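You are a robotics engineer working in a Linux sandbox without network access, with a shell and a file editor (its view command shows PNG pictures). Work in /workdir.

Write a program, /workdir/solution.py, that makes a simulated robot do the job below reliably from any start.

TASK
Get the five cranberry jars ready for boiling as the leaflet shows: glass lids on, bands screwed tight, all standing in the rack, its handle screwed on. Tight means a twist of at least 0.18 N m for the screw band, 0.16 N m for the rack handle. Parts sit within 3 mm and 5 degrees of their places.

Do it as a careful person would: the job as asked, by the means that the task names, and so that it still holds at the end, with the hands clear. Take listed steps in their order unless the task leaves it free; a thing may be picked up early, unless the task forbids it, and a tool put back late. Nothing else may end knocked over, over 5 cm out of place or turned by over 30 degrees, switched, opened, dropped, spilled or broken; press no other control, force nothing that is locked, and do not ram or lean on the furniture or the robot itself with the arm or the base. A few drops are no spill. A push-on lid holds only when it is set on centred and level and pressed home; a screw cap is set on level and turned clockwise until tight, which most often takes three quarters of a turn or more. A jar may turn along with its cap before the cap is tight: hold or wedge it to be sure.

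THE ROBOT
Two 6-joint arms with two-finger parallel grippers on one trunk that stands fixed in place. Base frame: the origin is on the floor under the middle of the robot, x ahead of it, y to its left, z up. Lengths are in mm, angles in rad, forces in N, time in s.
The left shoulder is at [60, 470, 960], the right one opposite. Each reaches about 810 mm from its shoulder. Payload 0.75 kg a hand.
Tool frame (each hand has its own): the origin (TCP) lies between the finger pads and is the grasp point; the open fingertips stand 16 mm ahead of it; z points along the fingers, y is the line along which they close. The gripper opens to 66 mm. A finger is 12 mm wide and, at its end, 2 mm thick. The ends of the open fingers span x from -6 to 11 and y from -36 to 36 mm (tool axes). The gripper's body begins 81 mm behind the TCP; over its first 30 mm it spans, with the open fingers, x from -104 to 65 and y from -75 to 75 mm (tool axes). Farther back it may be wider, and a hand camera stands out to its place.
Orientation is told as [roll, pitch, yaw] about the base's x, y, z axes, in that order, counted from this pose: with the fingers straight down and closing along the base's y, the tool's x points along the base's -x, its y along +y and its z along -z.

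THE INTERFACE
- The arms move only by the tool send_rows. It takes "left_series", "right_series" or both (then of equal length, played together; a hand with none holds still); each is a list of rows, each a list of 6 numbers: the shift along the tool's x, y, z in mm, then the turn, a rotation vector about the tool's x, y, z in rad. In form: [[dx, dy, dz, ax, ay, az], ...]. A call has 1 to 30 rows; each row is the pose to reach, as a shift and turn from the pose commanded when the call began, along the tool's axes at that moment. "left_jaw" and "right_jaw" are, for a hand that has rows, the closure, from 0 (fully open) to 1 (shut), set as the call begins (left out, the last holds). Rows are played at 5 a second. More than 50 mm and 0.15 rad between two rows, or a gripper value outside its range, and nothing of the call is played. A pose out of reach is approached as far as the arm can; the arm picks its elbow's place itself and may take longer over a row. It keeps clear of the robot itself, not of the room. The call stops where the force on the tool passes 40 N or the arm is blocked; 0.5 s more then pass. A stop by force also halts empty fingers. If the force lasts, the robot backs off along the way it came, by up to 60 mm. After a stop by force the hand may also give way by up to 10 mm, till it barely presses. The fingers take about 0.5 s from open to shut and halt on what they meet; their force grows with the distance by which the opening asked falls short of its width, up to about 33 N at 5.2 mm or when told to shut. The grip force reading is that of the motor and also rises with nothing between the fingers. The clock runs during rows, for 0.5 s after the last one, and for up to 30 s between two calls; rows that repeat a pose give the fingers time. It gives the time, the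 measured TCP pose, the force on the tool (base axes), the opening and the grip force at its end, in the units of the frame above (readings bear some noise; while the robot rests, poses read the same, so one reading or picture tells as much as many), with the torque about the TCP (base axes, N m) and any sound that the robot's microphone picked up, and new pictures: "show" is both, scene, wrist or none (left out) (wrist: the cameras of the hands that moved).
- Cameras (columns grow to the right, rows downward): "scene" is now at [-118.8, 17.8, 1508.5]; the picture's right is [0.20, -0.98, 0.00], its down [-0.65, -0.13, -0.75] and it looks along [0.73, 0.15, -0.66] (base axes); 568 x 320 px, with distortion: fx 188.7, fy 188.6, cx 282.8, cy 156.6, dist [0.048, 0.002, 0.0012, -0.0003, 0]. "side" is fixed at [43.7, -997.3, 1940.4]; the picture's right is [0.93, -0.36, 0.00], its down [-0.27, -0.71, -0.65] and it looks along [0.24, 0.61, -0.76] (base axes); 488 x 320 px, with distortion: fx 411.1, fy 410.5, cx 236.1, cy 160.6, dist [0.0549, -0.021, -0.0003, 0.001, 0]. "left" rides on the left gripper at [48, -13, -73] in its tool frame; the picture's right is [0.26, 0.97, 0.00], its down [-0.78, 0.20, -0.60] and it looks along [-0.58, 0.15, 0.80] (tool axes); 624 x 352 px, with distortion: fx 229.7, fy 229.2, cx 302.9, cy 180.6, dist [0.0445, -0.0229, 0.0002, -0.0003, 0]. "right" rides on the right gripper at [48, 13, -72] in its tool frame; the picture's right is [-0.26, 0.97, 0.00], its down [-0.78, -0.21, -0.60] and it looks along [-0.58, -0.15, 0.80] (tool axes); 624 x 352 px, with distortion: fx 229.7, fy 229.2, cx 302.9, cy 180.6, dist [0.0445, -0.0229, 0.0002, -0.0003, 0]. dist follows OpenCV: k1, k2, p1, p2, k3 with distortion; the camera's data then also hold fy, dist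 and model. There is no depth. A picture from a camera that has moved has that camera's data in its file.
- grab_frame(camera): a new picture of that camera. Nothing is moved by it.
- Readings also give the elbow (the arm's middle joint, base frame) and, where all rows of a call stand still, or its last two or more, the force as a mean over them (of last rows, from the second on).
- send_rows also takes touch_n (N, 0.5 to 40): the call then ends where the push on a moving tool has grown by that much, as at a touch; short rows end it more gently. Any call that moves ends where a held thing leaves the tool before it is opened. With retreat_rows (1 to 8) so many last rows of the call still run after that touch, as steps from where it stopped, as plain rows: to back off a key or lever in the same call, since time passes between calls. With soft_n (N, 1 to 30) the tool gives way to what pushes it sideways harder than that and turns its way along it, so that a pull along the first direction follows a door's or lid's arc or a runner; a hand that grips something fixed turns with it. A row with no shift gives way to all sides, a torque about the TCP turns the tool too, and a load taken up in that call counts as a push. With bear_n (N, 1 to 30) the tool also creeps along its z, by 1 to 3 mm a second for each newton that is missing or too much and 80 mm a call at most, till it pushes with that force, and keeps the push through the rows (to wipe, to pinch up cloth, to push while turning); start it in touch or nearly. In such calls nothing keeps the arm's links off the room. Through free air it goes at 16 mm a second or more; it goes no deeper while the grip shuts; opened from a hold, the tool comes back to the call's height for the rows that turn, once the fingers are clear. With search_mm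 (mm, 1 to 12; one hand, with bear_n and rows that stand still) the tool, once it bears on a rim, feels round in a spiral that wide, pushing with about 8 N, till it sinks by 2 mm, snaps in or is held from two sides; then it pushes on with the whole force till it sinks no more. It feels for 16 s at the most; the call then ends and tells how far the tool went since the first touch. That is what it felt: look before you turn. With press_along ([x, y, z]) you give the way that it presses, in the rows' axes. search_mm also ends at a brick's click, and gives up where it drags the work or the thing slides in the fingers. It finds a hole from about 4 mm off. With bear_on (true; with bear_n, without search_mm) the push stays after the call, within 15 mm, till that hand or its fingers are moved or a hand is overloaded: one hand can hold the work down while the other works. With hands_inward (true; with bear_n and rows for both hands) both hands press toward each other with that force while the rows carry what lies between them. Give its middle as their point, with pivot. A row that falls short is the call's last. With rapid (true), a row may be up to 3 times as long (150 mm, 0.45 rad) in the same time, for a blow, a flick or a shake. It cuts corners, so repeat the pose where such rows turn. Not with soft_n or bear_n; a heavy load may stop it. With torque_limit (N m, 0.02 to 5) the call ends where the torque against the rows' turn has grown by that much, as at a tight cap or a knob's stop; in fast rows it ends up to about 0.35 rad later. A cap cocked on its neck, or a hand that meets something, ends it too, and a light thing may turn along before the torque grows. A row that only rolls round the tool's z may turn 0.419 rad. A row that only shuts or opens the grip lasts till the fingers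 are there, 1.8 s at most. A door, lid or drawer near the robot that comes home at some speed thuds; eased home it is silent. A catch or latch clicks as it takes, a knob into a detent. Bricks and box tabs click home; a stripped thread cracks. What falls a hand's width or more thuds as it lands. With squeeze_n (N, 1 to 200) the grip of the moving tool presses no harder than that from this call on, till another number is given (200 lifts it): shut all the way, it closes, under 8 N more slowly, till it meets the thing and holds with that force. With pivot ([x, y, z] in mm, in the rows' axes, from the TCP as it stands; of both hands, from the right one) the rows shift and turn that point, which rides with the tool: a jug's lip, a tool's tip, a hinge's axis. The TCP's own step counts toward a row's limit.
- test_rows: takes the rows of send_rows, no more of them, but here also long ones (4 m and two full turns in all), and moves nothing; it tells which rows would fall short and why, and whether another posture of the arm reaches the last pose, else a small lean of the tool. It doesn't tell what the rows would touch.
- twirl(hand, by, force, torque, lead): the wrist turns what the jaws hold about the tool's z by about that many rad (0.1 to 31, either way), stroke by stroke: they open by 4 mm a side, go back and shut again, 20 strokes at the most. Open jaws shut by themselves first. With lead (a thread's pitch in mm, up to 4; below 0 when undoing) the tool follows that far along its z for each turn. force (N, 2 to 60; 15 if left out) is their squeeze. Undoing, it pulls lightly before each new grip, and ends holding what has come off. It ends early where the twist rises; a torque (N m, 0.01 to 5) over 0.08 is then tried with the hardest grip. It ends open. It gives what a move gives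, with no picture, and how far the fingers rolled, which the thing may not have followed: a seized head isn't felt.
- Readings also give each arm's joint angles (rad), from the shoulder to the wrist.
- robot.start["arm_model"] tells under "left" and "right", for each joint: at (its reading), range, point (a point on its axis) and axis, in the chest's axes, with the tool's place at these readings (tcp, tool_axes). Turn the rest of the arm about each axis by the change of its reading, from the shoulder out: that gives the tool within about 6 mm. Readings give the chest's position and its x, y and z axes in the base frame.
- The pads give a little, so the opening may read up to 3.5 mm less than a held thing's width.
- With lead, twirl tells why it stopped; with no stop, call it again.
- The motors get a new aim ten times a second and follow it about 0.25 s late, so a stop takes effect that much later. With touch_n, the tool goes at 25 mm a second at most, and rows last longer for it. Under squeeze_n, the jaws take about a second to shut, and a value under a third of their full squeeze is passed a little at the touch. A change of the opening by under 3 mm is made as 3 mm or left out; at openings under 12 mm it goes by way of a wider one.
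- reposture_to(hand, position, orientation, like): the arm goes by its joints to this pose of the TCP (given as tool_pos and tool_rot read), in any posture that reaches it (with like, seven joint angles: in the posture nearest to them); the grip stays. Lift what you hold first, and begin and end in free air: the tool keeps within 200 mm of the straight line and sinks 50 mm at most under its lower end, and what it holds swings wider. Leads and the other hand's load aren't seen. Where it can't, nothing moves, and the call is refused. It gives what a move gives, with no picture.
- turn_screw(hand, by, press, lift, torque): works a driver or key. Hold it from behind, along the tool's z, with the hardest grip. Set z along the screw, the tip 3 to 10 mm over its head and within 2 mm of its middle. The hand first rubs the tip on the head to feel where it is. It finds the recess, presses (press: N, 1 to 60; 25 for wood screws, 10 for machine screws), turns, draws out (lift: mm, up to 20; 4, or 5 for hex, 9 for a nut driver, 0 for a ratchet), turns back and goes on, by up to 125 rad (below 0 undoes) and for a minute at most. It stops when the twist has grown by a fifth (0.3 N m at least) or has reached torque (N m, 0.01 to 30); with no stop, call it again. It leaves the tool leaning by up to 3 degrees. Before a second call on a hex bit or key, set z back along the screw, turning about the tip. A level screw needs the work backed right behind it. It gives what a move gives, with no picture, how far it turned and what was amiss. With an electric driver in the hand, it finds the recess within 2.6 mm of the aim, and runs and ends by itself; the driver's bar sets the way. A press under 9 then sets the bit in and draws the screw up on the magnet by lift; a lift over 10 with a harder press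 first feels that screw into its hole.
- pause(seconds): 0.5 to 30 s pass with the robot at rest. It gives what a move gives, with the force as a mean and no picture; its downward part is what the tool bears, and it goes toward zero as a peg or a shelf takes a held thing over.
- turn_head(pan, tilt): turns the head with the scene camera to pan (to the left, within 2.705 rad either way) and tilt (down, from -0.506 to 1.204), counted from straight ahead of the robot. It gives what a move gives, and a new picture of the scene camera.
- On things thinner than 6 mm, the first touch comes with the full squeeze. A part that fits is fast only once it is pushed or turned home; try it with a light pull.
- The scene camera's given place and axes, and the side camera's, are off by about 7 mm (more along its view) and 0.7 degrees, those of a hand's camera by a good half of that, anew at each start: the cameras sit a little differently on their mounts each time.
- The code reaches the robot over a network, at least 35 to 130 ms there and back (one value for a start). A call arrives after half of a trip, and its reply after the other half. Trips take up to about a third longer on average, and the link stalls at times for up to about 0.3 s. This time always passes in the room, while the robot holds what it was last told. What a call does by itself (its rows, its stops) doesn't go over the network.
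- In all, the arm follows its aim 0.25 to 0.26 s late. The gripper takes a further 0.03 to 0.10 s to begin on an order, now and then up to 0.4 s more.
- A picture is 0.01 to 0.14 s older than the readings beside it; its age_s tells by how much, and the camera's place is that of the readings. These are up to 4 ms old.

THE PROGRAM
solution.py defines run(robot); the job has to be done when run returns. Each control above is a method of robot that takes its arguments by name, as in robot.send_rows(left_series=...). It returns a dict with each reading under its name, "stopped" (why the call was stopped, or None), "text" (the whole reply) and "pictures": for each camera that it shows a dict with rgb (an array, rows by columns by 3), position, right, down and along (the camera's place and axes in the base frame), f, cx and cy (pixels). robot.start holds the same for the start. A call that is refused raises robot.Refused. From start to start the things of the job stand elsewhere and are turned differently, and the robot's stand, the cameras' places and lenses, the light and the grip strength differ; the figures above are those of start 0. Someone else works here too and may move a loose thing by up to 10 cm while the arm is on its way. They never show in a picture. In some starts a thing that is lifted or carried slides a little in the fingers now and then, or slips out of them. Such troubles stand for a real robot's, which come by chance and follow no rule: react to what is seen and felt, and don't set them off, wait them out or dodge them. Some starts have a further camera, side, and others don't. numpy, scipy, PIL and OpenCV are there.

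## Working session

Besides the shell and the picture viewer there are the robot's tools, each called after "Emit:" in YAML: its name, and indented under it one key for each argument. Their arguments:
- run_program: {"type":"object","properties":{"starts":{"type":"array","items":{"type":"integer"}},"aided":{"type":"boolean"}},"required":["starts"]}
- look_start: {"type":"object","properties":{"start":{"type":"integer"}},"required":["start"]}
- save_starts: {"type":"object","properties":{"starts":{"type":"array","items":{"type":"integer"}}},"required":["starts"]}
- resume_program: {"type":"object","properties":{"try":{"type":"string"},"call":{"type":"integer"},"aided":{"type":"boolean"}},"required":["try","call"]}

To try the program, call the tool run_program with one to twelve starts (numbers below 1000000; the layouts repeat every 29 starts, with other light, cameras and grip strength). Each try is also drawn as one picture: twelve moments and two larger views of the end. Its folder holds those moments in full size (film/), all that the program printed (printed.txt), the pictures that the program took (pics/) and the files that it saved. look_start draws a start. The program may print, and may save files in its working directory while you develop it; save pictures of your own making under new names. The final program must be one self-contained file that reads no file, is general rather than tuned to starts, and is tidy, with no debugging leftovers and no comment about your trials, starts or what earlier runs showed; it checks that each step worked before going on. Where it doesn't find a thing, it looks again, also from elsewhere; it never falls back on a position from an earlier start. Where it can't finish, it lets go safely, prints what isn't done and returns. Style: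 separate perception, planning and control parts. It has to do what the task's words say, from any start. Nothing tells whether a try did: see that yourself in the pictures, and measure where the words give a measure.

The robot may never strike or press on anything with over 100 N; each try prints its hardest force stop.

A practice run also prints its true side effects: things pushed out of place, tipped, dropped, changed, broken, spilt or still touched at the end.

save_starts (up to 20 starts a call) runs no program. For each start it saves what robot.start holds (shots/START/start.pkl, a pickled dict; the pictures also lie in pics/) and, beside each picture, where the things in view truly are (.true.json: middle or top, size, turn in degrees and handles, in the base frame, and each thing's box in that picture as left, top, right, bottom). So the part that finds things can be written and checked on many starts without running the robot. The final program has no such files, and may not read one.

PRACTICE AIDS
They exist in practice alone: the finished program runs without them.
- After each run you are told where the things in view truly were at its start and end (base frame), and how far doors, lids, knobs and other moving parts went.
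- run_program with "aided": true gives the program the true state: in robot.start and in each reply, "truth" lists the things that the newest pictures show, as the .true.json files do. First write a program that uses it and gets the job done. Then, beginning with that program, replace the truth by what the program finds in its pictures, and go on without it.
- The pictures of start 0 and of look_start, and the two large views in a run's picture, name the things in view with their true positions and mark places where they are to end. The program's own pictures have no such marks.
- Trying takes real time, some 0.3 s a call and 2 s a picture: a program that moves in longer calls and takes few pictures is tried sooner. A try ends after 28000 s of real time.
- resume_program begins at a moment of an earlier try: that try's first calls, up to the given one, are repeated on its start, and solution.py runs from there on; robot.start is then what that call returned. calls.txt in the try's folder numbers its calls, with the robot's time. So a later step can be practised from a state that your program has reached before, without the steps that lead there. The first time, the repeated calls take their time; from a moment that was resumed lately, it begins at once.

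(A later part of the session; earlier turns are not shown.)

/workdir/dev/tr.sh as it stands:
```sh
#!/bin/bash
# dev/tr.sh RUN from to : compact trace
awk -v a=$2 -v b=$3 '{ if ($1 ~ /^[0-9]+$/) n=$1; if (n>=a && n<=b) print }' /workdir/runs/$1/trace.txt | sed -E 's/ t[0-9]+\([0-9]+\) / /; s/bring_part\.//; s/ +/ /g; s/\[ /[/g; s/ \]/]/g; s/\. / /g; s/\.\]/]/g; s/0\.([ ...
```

```bash
cd /workdir && for r in 020_start1 020_start12 020_start22; do echo == $r; grep -E "set_handle\.(stroke|hoist|relax|let_go|insert.lower)" runs/$r/trace.txt | sed -E 's/ t[0-9]+\([0-9]+\) / /; s/ +/ /g' | cut -c1-150 | tail -13; done
```

```text
== 020_start1
440 r set_handle.insert.lower n8 tip [310.6 16.7 864.5] z(-0.012 -0.015) q6 -2.86 F [-2. -5. 2.] Tz -0.02 w 32.4 
441 r set_handle.stroke.press n2 tip [310.6 16.7 864.5] z(-0.012 -0.015) q6 -2.86 F [-3. -6. 6.] Tz 0.01 w 32.4 
442 r set_handle.stroke.roll n11 tip [308.7 13.6 863.9] z(-0.007 -0.001) q6 -0.13 F [2. 1. 4.] Tz 0.09 w 32.4 
443 r set_handle.stroke.roll n10 tip [309.3 17.4 863. ] z(-0.015 -0.018) q6 2.45 F [-1. -0. 7.] Tz 0.1 w 32.4 
444 r set_handle.stroke.relax n2 tip [309.4 17.1 863.1] z(-0.015 -0.018) q6 2.46 F [-3. -6. -6.] Tz 0.06 w 32.4 
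445 r set_handle.hoist n3 tip [309.3 17. 863.2] z(-0.015 -0.020) q6 2.46 F [ 4. 6. -12.] Tz 0.02 w 32.4 
446 r set_handle.relax n2 tip [309.3 17. 863.1] z(-0.015 -0.020) q6 2.46 F [-2. -6. -6.] Tz 0.06 w 32.4 
447 r set_handle.let_go.grip n2 tip [308.8 17.2 864.4] z(-0.017 -0.019) q6 2.46 F [-2. -5. -2.] Tz -0.02 w 66.0 
448 r set_handle.let_go n5 tip [309.3 19. 914.4] z(-0.018 -0.017) q6 2.46 F [-0. 0. -3.] Tz 0.03 w 66.0 PIC 
== 020_start12
534 r set_handle.insert.lower n7 tip [310.6 16.2 870. ] z(-0.015 -0.018) q6 -2.95 F [2. 4. 5.] Tz -0.02 w 32.1 
535 r set_handle.stroke.roll n11 tip [310. 13.7 869.9] z(-0.009 -0.009) q6 -0.22 F [5. 7. 1.] Tz 0.08 w 32.1 
536 r set_handle.stroke.press n2 tip [310.1 13.6 869.9] z(-0.006 -0.007) q6 -0.21 F [2. 4. 5.] Tz 0.08 w 31.9 
537 r set_handle.stroke.roll n11 tip [310.3 15.5 869.3] z(-0.021 -0.026) q6 2.44 F [ 2. 2. 13.] Tz 0.04 w 32.1 
538 r set_handle.stroke.relax n2 tip [310.3 15.5 869.4] z(-0.022 -0.031) q6 2.45 F [-2. -4. -1.] Tz 0.08 w 32.1 
539 r set_handle.hoist n3 tip [310.1 15.1 869.3] z(-0.020 -0.030) q6 2.46 F [ 7. 14. -1.] Tz -0.08 w 32.1 
540 r set_handle.relax n2 tip [310.2 15.4 869.4] z(-0.021 -0.028) q6 2.46 F [ 2. 2. -0.] Tz -0.04 w 32.1 
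541 r set_handle.let_go.grip n2 tip [309.8 15.5 869.5] z(-0.022 -0.028) q6 2.46 F [-0. -1. -2.] Tz -0.04 w 65.9 
542 r set_handle.let_go n5 tip [311.4 17.9 920.3] z(-0.019 -0.022) q6 2.45 F [ 1. 1. -2.] Tz -0.06 w 65.9 PIC 
== 020_start22
511 r set_handle.insert.lower n8 tip [307. 10.2 861.7] z(0.089 0.084) q6 -2.81 F [ 1. -0. 0.] Tz 0.06 w 32.5 
512 r set_handle.stroke.press n2 tip [306.5 8.5 859.1] z(0.083 0.073) q6 -2.81 F [ 1. -1. 9.] Tz 0.04 w 32.5 
513 r set_handle.stroke.roll n11 tip [305.4 6.1 856.5] z(0.095 0.083) q6 -0.07 F [5. 7. 3.] Tz 0.07 w 32.5 
514 r set_handle.stroke.press n2 tip [305.4 6.2 856.5] z(0.093 0.083) q6 -0.07 F [ 5. 8. 10.] Tz 0.1 w 32.5 
515 r set_handle.stroke.roll n10 tip [305.5 9.4 853.1] z(0.082 0.071) q6 2.44 F [4. 4. 8.] Tz 0.08 w 31.6 
516 r set_handle.stroke.relax n2 tip [305.4 9.4 853. ] z(0.081 0.068) q6 2.45 F [-1. -6. -5.] Tz 0.02 w 31.6 
517 r set_handle.hoist n3 tip [305.2 9.2 853. ] z(0.081 0.067) q6 2.45 F [ 4. 11. -9.] Tz 0.01 w 31.6 
518 r set_handle.relax n2 tip [305.3 9.3 853. ] z(0.083 0.067) q6 2.45 F [ 1. 1. -3.] Tz 0.1 w 31.6 
519 r set_handle.let_go.grip n2 tip [304.6 8.4 853.3] z(0.079 0.064) q6 2.45 F [-2. -2. -2.] Tz 0.02 w 65.6 
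520 r set_handle.let_go n5 tip [302.2 5.7 901.8] z(0.084 0.071) q6 2.45 F [-0. 1. -3.] Tz -0.06 w 65.6 PIC 
```

```bash
cd /workdir && cat dev/ins.py; for s in lid band jar handle; do echo == $s; python3 dev/ins.py $s 020_start1 020_start12 020_start22 | cut -c1-230; done
```

```text
"""dev/ins.py shape RUN... : insertion statistics"""
import sys,re,numpy as np
want=sys.argv[1]
def vec(s): return np.array([float(x) for x in s.split()])
for run in sys.argv[2:]:
    print(run); line=''; shape=None; grip=None
    L=open(f'/workdir/runs/{run}/trace.txt').read().split('\n')
    for k,l in enumerate(L):
        m=re.match(r'(\d+) (\w) \S+ (\S+) n\d+ tip \[(.*?)\] z\((.*?)\).* F \[(.*?)\]',l)
        if m:
            i,h,t,p,z,F=m.groups(); p=vec(p); F=vec(F)
            if t.endswith('take.grip'): grip=p[2]
            if t.endswith('insert.lower') and shape==want:
                off=vec(re.search(r'\[(.*?)\]',L[k+1]).group(1)) if 'lower off' in L[k+1] else np.zeros(3)
                line+=' %.1f(%.0f)'%(p[2]%100,F[2])
            if t.endswith('insert.hoist') and shape==want: line+='^'
            if t.endswith('let_go.grip') and shape==want and line: line+=' open %.1f'%(p[2]%100)
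        m=re.match(r'\s+held (\w+) \[(.*?)\].*-> \w+ \[(.*?)\] ax\((.*?)\) m(\S+)',l)
        if m:
            shape=m.group(1)
            if shape==want: line+=('' if not line else '\n        ')+' %s%s grip %.1f held %.1f->%.1f ax%.2f'%(i,h,grip%100,vec(m.group(2))[2],vec(m.group(3))[2],vec(m.group(4))[0]); first=True
        m=re.match(r'\s+(part \d|rack \w+) (\w+) \[(.*?)\] ax.* m(\S+)',l)
        if m and shape==want and line:
            f=vec(m.group(3)); line+=' | %s (%.0f %.0f) %.1f m%s |'%(m.group(2),f[0],f[1],f[2]%100,m.group(4))
        if l.startswith(('STEP','!!')):
            if line: print(line)
            line=''; shape=None
== lid
020_start1
 100r grip 56.0 held 20.1->19.6 ax-0.11 | jar (254 -31) 51.4 m0.55 | 19.1(9) 19.1(7) 19.2(8) open 19.2 | lid (255 -30) 12.3 m0.64 |
 121r grip 53.0 held 23.2->23.1 ax-0.00 | jar (335 -53) 50.8 m0.58 | 19.5(4) open 19.6 | lid (336 -52) 12.1 m0.77 |
 130r grip 57.8 held 22.0->21.8 ax0.00 | jar (250 53) 51.4 m0.49 | 19.1(3) open 19.5 | lid (251 54) 12.1 m0.64 |
 148r grip 51.2 held 21.4->20.9 ax-0.03 | jar (381 18) 49.7 m0.52 | 18.8(6) 18.8(6) 18.7(5) open 18.9 | lid (383 19) 11.6 m0.72 |
 159r grip 59.4 held 23.1->23.1 ax-0.20 | jar (329 85) 50.8 m0.56 | 19.8(5) open 19.8 | lid (330 84) 12.4 m0.82 |
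020_start12
 104r grip 52.3 held 22.5->22.7 ax-0.02 | jar (258 -31) 50.9 m0.58 | 19.6(4) open 16.7 | lid (257 -32) 11.5 m0.71 |
 113r grip 55.9 held 20.1->20.0 ax-0.02 | jar (338 -52) 50.0 m0.53 | 18.4(6) 18.5(6) 18.5(6) open 16.7 | lid (339 -50) 11.3 m0.70 |
 141r grip 51.0 held 21.2->21.3 ax-0.01 | jar (251 52) 47.2 m0.49 | 19.4(10)^ 20.3(10)^ 19.5(9)^
         149r grip 51.0 held 21.3->21.2 ax-0.01 | jar (251 53) 46.7 m0.43 | 19.6(12)^ 19.5(10)^ 20.7(10)^
         157r grip 51.0 held 21.2->21.3 ax-0.02 | jar (252 53) 46.8 m0.48 | 19.8(9)^ 20.2(8)^ 19.6(9)^
         165r grip 51.0 held 21.3->21.3 ax-0.03 | jar (251 54) 47.2 m0.46 | 19.3(10)^ 23.9(12)^ 24.3(10)^
         173r grip 51.0 held 21.3->21.2 ax-0.03 | jar (251 54) 47.0 m0.50 | 20.4(12)^ 24.0(11)^ 20.0(7)^
         181r grip 51.0 held 21.2->21.4 ax0.00 | jar (251 54) 47.5 m0.46 | 19.4(8)^ 19.6(8)^ 23.9(10)^
 206r grip 52.3 held 22.6->24.5 ax-0.02 | jar (250 54) 47.3 m0.47 | 19.8(6) open 15.8 | lid (252 54) 9.9 m0.76 |
 224r grip 51.4 held 21.6->21.4 ax-0.04 | jar (383 19) 49.8 m0.65 | 18.8(5) open 18.4 | lid (382 19) 11.8 m0.67 |
 252r grip 51.9 held 21.9->23.7 ax-0.20 | jar (329 84) 50.2 m0.66 | 19.8(3) open 14.5 | lid (329 86) 9.8 m0.75 |
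020_start22
 87r grip 58.0 held 22.2->25.4 ax-0.07 | jar (244 -29) 49.7 m0.57 | 21.2(6) open 21.3 | lid (244 -28) 8.6 m0.77 |
 97r grip 58.3 held 22.4->23.8 ax-0.14 | jar (320 -64) 48.9 m0.55 | 18.3(4) open 18.3 | lid (320 -64) 9.1 m0.81 |
 106r grip 57.3 held 21.5->23.0 ax-0.02 | jar (253 56) 49.1 m0.57 | 17.7(4) open 17.3 | lid (253 56) 7.8 m0.73 |
 122r grip 56.8 held 20.9->20.7 ax-0.06 | jar (377 -2) 49.2 m0.62 | 17.8(8) open 18.5 | lid (377 -1) 8.9 m0.69 |
 132r grip 58.2 held 22.3->23.5 ax-0.16 | jar (337 71) 48.9 m0.57 | 18.2(3) open 18.2 | lid (337 71) 8.2 m0.81 |
== band
020_start1
 168r grip 56.0 held 20.2->18.4 ax-0.01 | lid (255 -30) 13.0 m0.49 | 17.1(2) open 16.9 | band (254 -30) 12.9 m0.79 |
 177r grip 56.1 held 20.3->18.8 ax-0.01 | lid (336 -53) 13.0 m0.62 | 19.2(1) 16.9(5) open 16.9 | band (336 -52) 13.0 m0.74 |
 188l grip 58.3 held 22.5->22.0 ax-0.02 | lid (252 52) 13.7 m0.63 | 22.4(2) 20.8(8) open 16.6 | rack (310 13) 47.9 m0.73 | | band (251 53) 13.9 m0.84 |
 200r grip 56.5 held 20.7->18.8 ax-0.05 | lid (383 18) 12.1 m0.69 | 17.1(3) open 13.3 | band (382 17) 12.8 m0.72 |
 210l grip 56.5 held 20.7->20.7 ax-0.01 | lid (332 83) 13.5 m0.68 | 21.2(1) 19.1(6) open 14.6 | band (331 83) 12.9 m0.77 |
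020_start12
 261r grip 55.6 held 19.8->17.9 ax-0.01 | lid (257 -30) 10.3 m0.54 | 16.2(4) 16.4(10) 16.3(9) open 10.2 | band (257 -31) 12.7 m0.78 |
 272r grip 55.8 held 20.0->19.1 ax-0.00 | lid (340 -49) 10.6 m0.44 | 17.2(0) 17.1(8) 17.1(8) open 11.9 | band (338 -50) 12.6 m0.78 |
 283r grip 56.0 held 20.2->18.6 ax-0.01 | lid (250 55) 8.7 m0.93 | 17.5(6) 17.8(13) 17.9(8)^ 18.1(3) 18.0(7) 18.1(8)^ 18.2(3) 18.7(12) 18.9(9)^
         297r grip 56.0 held 18.6->18.6 ax-0.07 | rack (311 15) 46.3 m0.57 |
         299r grip 56.0 held 18.6->18.4 ax-0.10 | rack (311 15) 46.2 m0.62 | | lid (255 37) 10.9 m0.57 |
         301r grip 56.0 held 18.4->18.4 ax-0.10 17.5(1) 17.2(5) 17.2(4) open 13.0 | band (250 53) 13.6 m0.65 |
 313l grip 56.6 held 20.8->19.8 ax0.01 | lid (329 83) 11.0 m0.61 | 19.0(2) 15.9(3) open 13.5 | band (328 81) 10.3 m0.76 |
 323l grip 56.8 held 21.0->19.4 ax0.00 | lid (382 18) 11.3 m0.55 | 15.7(4) open 14.9 | band (381 19) 10.4 m0.78 |
020_start22
 145r grip 56.4 held 20.6->19.4 ax-0.00 | lid (244 -28) 9.7 m0.53 | 16.6(3) 16.7(7) 16.7(8) open 16.6 | band (244 -28) 11.6 m0.79 |
 159l grip 55.2 held 19.4->18.5 ax0.01 | lid (253 56) 11.0 m0.75 | 17.2(1) 14.7(7) open 14.7 | band (252 55) 10.6 m0.69 |
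 170r grip 56.0 held 20.2->19.5 ax-0.01 | lid (319 -64) 10.0 m0.50 | 16.4(5) 16.3(7) 16.3(12) open 16.4 | band (320 -64) 11.7 m0.83 |
 181r grip 55.6 held 19.8->18.5 ax0.00 | lid (377 -1) 10.3 m0.51 | 21.2(4)^ 15.8(4) 15.6(7) 15.4(8) open 15.6 | band (377 -0) 11.9 m0.77 |
 201l grip 50.1 held 20.3->19.3 ax-0.00 | lid (336 71) 11.4 m0.54 | 17.0(3) 15.6(7) open 15.7 | band (336 71) 11.0 m0.69 |
== jar
020_start1
 44l grip 89.4 held 53.6->52.9 ax-0.02 | rack (310 12) 45.8 m0.52 | 96.3(0) 90.4(7) 90.4(6) open 85.5 | jar (255 -32) 52.7 m0.71 |
 55l grip 88.6 held 52.7->51.8 ax-0.07 | rack (310 12) 46.3 m0.60 | 93.8(-1) 89.0(6) 89.0(6) open 85.7 | jar (336 -53) 52.2 m0.75 |
 66l grip 88.7 held 52.8->52.1 ax-0.01 | rack (311 12) 47.4 m0.64 | 96.5(-0) 88.9(8) open 87.0 | jar (251 50) 52.0 m0.62 |
 78l grip 85.0 held 49.2->48.3 ax0.00 | rack (311 13) 47.5 m0.50 | 97.1(1) 84.8(3) open 84.5 | jar (382 17) 51.6 m0.65 |
 88l grip 88.2 held 52.4->53.5 ax-0.01 | rack (311 12) 47.5 m0.58 | 96.1(-1) 89.7(9) open 85.6 | jar (330 83) 51.6 m0.62 |
020_start12
 27l grip 86.9 held 51.1->49.6 ax0.01 | rack (311 12) 43.5 m0.52 | 91.5(-0) 82.5(4) open 79.1 | jar (257 -34) 48.1 m0.74 |
 38l grip 85.3 held 49.5->47.6 ax-0.05 | rack (311 12) 43.6 m0.56 | 86.5(-0) 80.7(5) open 75.2 | jar (338 -53) 48.4 m0.76 |
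 48l grip 88.3 held 52.5->50.5 ax-0.00 | rack (311 12) 43.8 m0.64 | 93.0(0) 83.9(6) open 82.3 | jar (250 49) 48.5 m0.59 |
 58l grip 87.0 held 51.2->49.3 ax0.01 | rack (310 12) 46.8 m0.46 | 93.9(-0) 83.1(2) open 82.5 | jar (382 18) 48.7 m0.66 |
 75l grip 89.1 held 53.3->51.4 ax0.01 | rack (312 13) 43.9 m0.43 | 93.2(-0) 85.1(8) open 82.6 | jar (328 81) 48.7 m0.68 |
020_start22
 27l grip 87.5 held 51.7->50.5 ax-0.00 | rack (306 6) 44.1 m0.42 | 91.2(1) 83.8(6) open 81.8 | jar (244 -29) 48.7 m0.67 |
 37l grip 88.7 held 52.8->51.6 ax-0.06 | rack (305 6) 43.9 m0.51 | 93.6(-1) 85.4(5) open 85.3 | jar (320 -64) 48.8 m0.71 |
 56l grip 88.9 held 51.8->50.7 ax-0.24 | rack (306 8) 45.0 m0.61 | 95.9(0) 86.3(5) open 84.1 | jar (252 56) 49.0 m0.72 |
 66l grip 86.8 held 51.0->49.6 ax-0.04 | rack (306 6) 44.0 m0.51 | 90.8(-0) 83.6(8) open 83.8 | jar (377 -1) 49.5 m0.66 |
 76l grip 87.4 held 51.6->50.2 ax0.00 | rack (306 7) 44.5 m0.52 | 92.4(1) 84.6(5) open 84.6 | jar (337 71) 48.7 m0.71 |
== handle
020_start1
 438r grip 58.7 held 119.4->120.6 ax-0.00 | rack (310 15) 47.1 m0.67 | 64.5(2) open 64.4
020_start12
 532r grip 58.5 held 120.0->126.0 ax-0.02 | rack (310 15) 48.1 m0.60 | 70.0(5) open 69.5
020_start22
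 509r grip 52.3 held 119.9->116.9 ax0.13 | rack (304 7) 44.7 m0.65 | 61.7(0) open 53.3
```

```bash
cd /workdir && sh dev/tr.sh 020_start22 493 510 | cut -c1-170; sh dev/tr.sh 020_start1 424 438 | cut -c1-170;  sh dev/tr.sh 020_start12 518 532 | cut -c1-170
```

```text
493 l set_handle.fetch_handle.pick_up.take.move [475.1 335.4 757] z(.005 -.003) F [0 -1 2] Tz -.01 w 31.6 
494 l set_handle.fetch_handle.pick_up.take.lower [474.1 337.1 752.4] z(-.002 .004) F [-2 1 4] Tz 0.0 w 31.6 
 lower off [-0.7 0.7 -0.2]
495 l set_handle.fetch_handle.pick_up.take.grip [474.1 336.6 752.3] z(-.003 .003) F [-4 1 6] Tz .01 w 4.8 
496 l set_handle.fetch_handle.shift.move [474 336.7 841.1] z(-.005 .005) F [-1 -0 -3] Tz .02 w 4.8 
497 l set_handle.fetch_handle.hand_over [414.8 208.6 888] z(-.010 -.243) F [5 -3 -1] Tz .02 w 4.4 
498 l set_handle.fetch_handle.hand_over [349.9 61.7 903.5] z(-.003 -.534) F [-3 4 -1] Tz -.01 w 4.4 
499 l set_handle.fetch_handle.hand_over [331.9 8.7 910.7] z(.003 -.619) F [-2 3 -1] Tz -.06 w 4.4 
500 r set_handle.fetch_handle.hand_over [330.7 -113.5 1040.9] z(.005 .703) F [-2 -2 -1] Tz .02 w 66.0 
501 r set_handle.fetch_handle.hand_over [331.4 -57 987.5] z(.010 .711) F [-2 -0 1] Tz .03 w 66.0 PIC 
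502 r set_handle.fetch_handle.hand_over.move [331.5 -26.1 950.9] z(.003 .707) F [-3 -4 1] Tz .01 w 66.0 
503 r set_handle.fetch_handle.hand_over.grip [331.9 -25.6 951.1] z(.004 .707) F [-3 -5 2] Tz .04 w 32.6 
504 l set_handle.fetch_handle.hand_over.grip [332.2 7.2 910.9] z(.005 -.622) F [-2 3 -0] Tz -.04 w 40.5 
505 l set_handle.fetch_handle.hand_over.shift.move [329.4 50.1 963.6] z(.001 -.622) F [3 -3 -0] Tz .02 w 40.5 
506 l set_handle.fetch_handle.hand_over.park [288.2 440.6 1003.5] z(-.007 -.004) F [4 -0 2] Tz -.04 w 40.5 
507 r set_handle.insert.aim_at_stud.look [303.1 -106.7 946.8] z(-.008 .234) F [1 -1 -3] Tz -.05 w 32.6 
508 r set_handle.insert.aim_at_stud.look [288.7 -141 952] z(.005 -.001) F [1 2 -3] Tz -.05 w 32.6 PIC 
509 r set_handle.insert.aim_at_stud.look [307.6 7.1 951.7] z(.006 .007) F [-4 -8 -2] Tz -.05 w 32.6 PIC 
 held handle [1 0 119.9] ax(.001 .000) m.32 -> handle [-13 -0.9 116.9] ax(.133 .005) m.47 est [301.7 1.5 911.3]
 rack True rack [304.1 7 744.7] ax(-.003 .006) m.65 yaw-6.6 
510 r set_handle.insert [305.9 9 879.7] z(.090 .095) F [0 1 1] Tz 0.0 w 32.5 
424 l set_handle.fetch_handle.pick_up.take.move [585.8 489 766.1] z(.003 .001) F [0 -0 2] Tz -.11 w 32.0 
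425 l set_handle.fetch_handle.pick_up.take.lower [585.6 489.4 759.2] z(.001 .001) F [1 -0 2] Tz -.06 w 32.0 
 lower off [-0.2 -0.3 0.1]
426 l set_handle.fetch_handle.pick_up.take.grip [586 490.4 758.7] z(.005 .006) F [2 -0 3] Tz .01 w 6.9 
427 l set_handle.fetch_handle.shift.move [585.5 491 847] z(-.002 .005) F [1 -0 -4] Tz -.05 w 6.9 
428 l set_handle.fetch_handle.hand_over [331.1 8.6 908.4] z(-.001 -.674) F [-3 4 -1] Tz -.12 w 6.9 
429 r set_handle.fetch_handle.hand_over [327.8 -116.7 1033.7] z(.001 .711) F [-3 -2 -1] Tz .02 w 65.5 
430 r set_handle.fetch_handle.hand_over [330.6 -58.6 983.5] z(.007 .716) F [-3 -3 1] Tz .02 w 65.5 PIC 
431 r set_handle.fetch_handle.hand_over.move [330.3 -27.4 949.7] z(-.003 .718) F [-3 -4 -0] Tz .03 w 65.5 
432 r set_handle.fetch_handle.hand_over.grip [331.1 -26.2 950.3] z(.000 .722) F [-1 -3 0] Tz -.06 w 32.4 
433 l set_handle.fetch_handle.hand_over.grip [333.5 7.1 909.6] z(.006 -.677) F [-2 2 0] Tz -.06 w 39.8 
434 l set_handle.fetch_handle.hand_over.shift.move [333.6 54.1 956.7] z(.010 -.677) F [4 -4 -1] Tz .03 w 39.8 
435 l set_handle.fetch_handle.hand_over.park [287 439.8 1001.9] z(-.015 -.009) F [4 -0 0] Tz -.07 w 39.8 
436 r set_handle.insert.aim_at_stud.look [305.5 -102.8 946.7] z(-.005 .240) F [0 0 -4] Tz -.06 w 32.4 
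437 r set_handle.insert.aim_at_stud.look [290.9 -135.7 950.4] z(-.000 .004) F [-3 -4 -2] Tz -.06 w 32.4 PIC 
438 r set_handle.insert.aim_at_stud.look [311.1 14.7 952] z(.002 .003) F [-4 -8 -2] Tz -.03 w 32.4 PIC 
 held handle [2.1 0 119.4] ax(-.002 -.000) m.49 -> handle [2.5 0.8 120.6] ax(-.003 -.007) m.52 est [310.5 13.5 908.6]
 rack True rack [310.3 14.7 747.1] ax(-.007 .006) m.67 yaw74.0 
518 l set_handle.fetch_handle.pick_up.take.move [603.1 514.6 766.3] z(.004 -.000) F [0 1 2] Tz -.04 w 31.7 
519 l set_handle.fetch_handle.pick_up.take.lower [601.4 513.9 758.6] z(-.005 -.003) F [-3 1 1] Tz -.07 w 31.7 
 lower off [-1.2 0.3 -1.2]
520 l set_handle.fetch_handle.pick_up.take.grip [601.6 513.8 758.5] z(-.003 -.004) F [-1 -0 2] Tz .02 w 6.9 
521 l set_handle.fetch_handle.shift.move [603 513.6 849.2] z(.002 -.004) F [2 -1 -3] Tz .01 w 6.9 
522 l set_handle.fetch_handle.hand_over [331.7 7.6 907.1] z(-.002 -.681) F [-3 3 0] Tz -.05 w 6.9 
523 r set_handle.fetch_handle.hand_over [327.5 -117.7 1031.7] z(.006 .707) F [-2 -3 -1] Tz .04 w 65.9 
524 r set_handle.fetch_handle.hand_over [331.7 -59.3 980.5] z(.006 .714) F [-3 -4 -1] Tz .03 w 65.9 PIC 
525 r set_handle.fetch_handle.hand_over.move [331.9 -23.2 953.1] z(-.002 .712) F [-2 -4 0] Tz .01 w 65.9 
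526 r set_handle.fetch_handle.hand_over.grip [332.6 -22.5 953.1] z(-.003 .711) F [-2 -5 -0] Tz .02 w 32.5 
527 l set_handle.fetch_handle.hand_over.grip [334 5.8 908.2] z(.007 -.686) F [-0 0 0] Tz -0.1 w 39.9 
528 l set_handle.fetch_handle.hand_over.shift.move [332.8 53.6 956.7] z(.008 -.684) F [4 -3 -0] Tz .03 w 39.9 
529 l set_handle.fetch_handle.hand_over.park [284.5 441.8 1002] z(-.014 -.006) F [2 -2 1] Tz -.03 w 39.9 
530 r set_handle.insert.aim_at_stud.look [306 -100.6 949.2] z(-.009 .235) F [1 0 -3] Tz -.08 w 32.1 
531 r set_handle.insert.aim_at_stud.look [291.1 -134.8 951.5] z(-.001 -.002) F [-3 -4 -2] Tz -.02 w 32.1 PIC 
532 r set_handle.insert.aim_at_stud.look [308.6 15.5 951.7] z(-.002 -.005) F [-3 -9 -2] Tz .04 w 32.1 PIC 
 held handle [4.1 0 120] ax(-.005 .000) m.45 -> handle [5.3 0.5 126] ax(-.019 -.005) m.56 est [308.8 15.3 902.8]
 rack True rack [310.4 14.7 748.1] ax(-.001 .004) m.60 yaw4.0 
```

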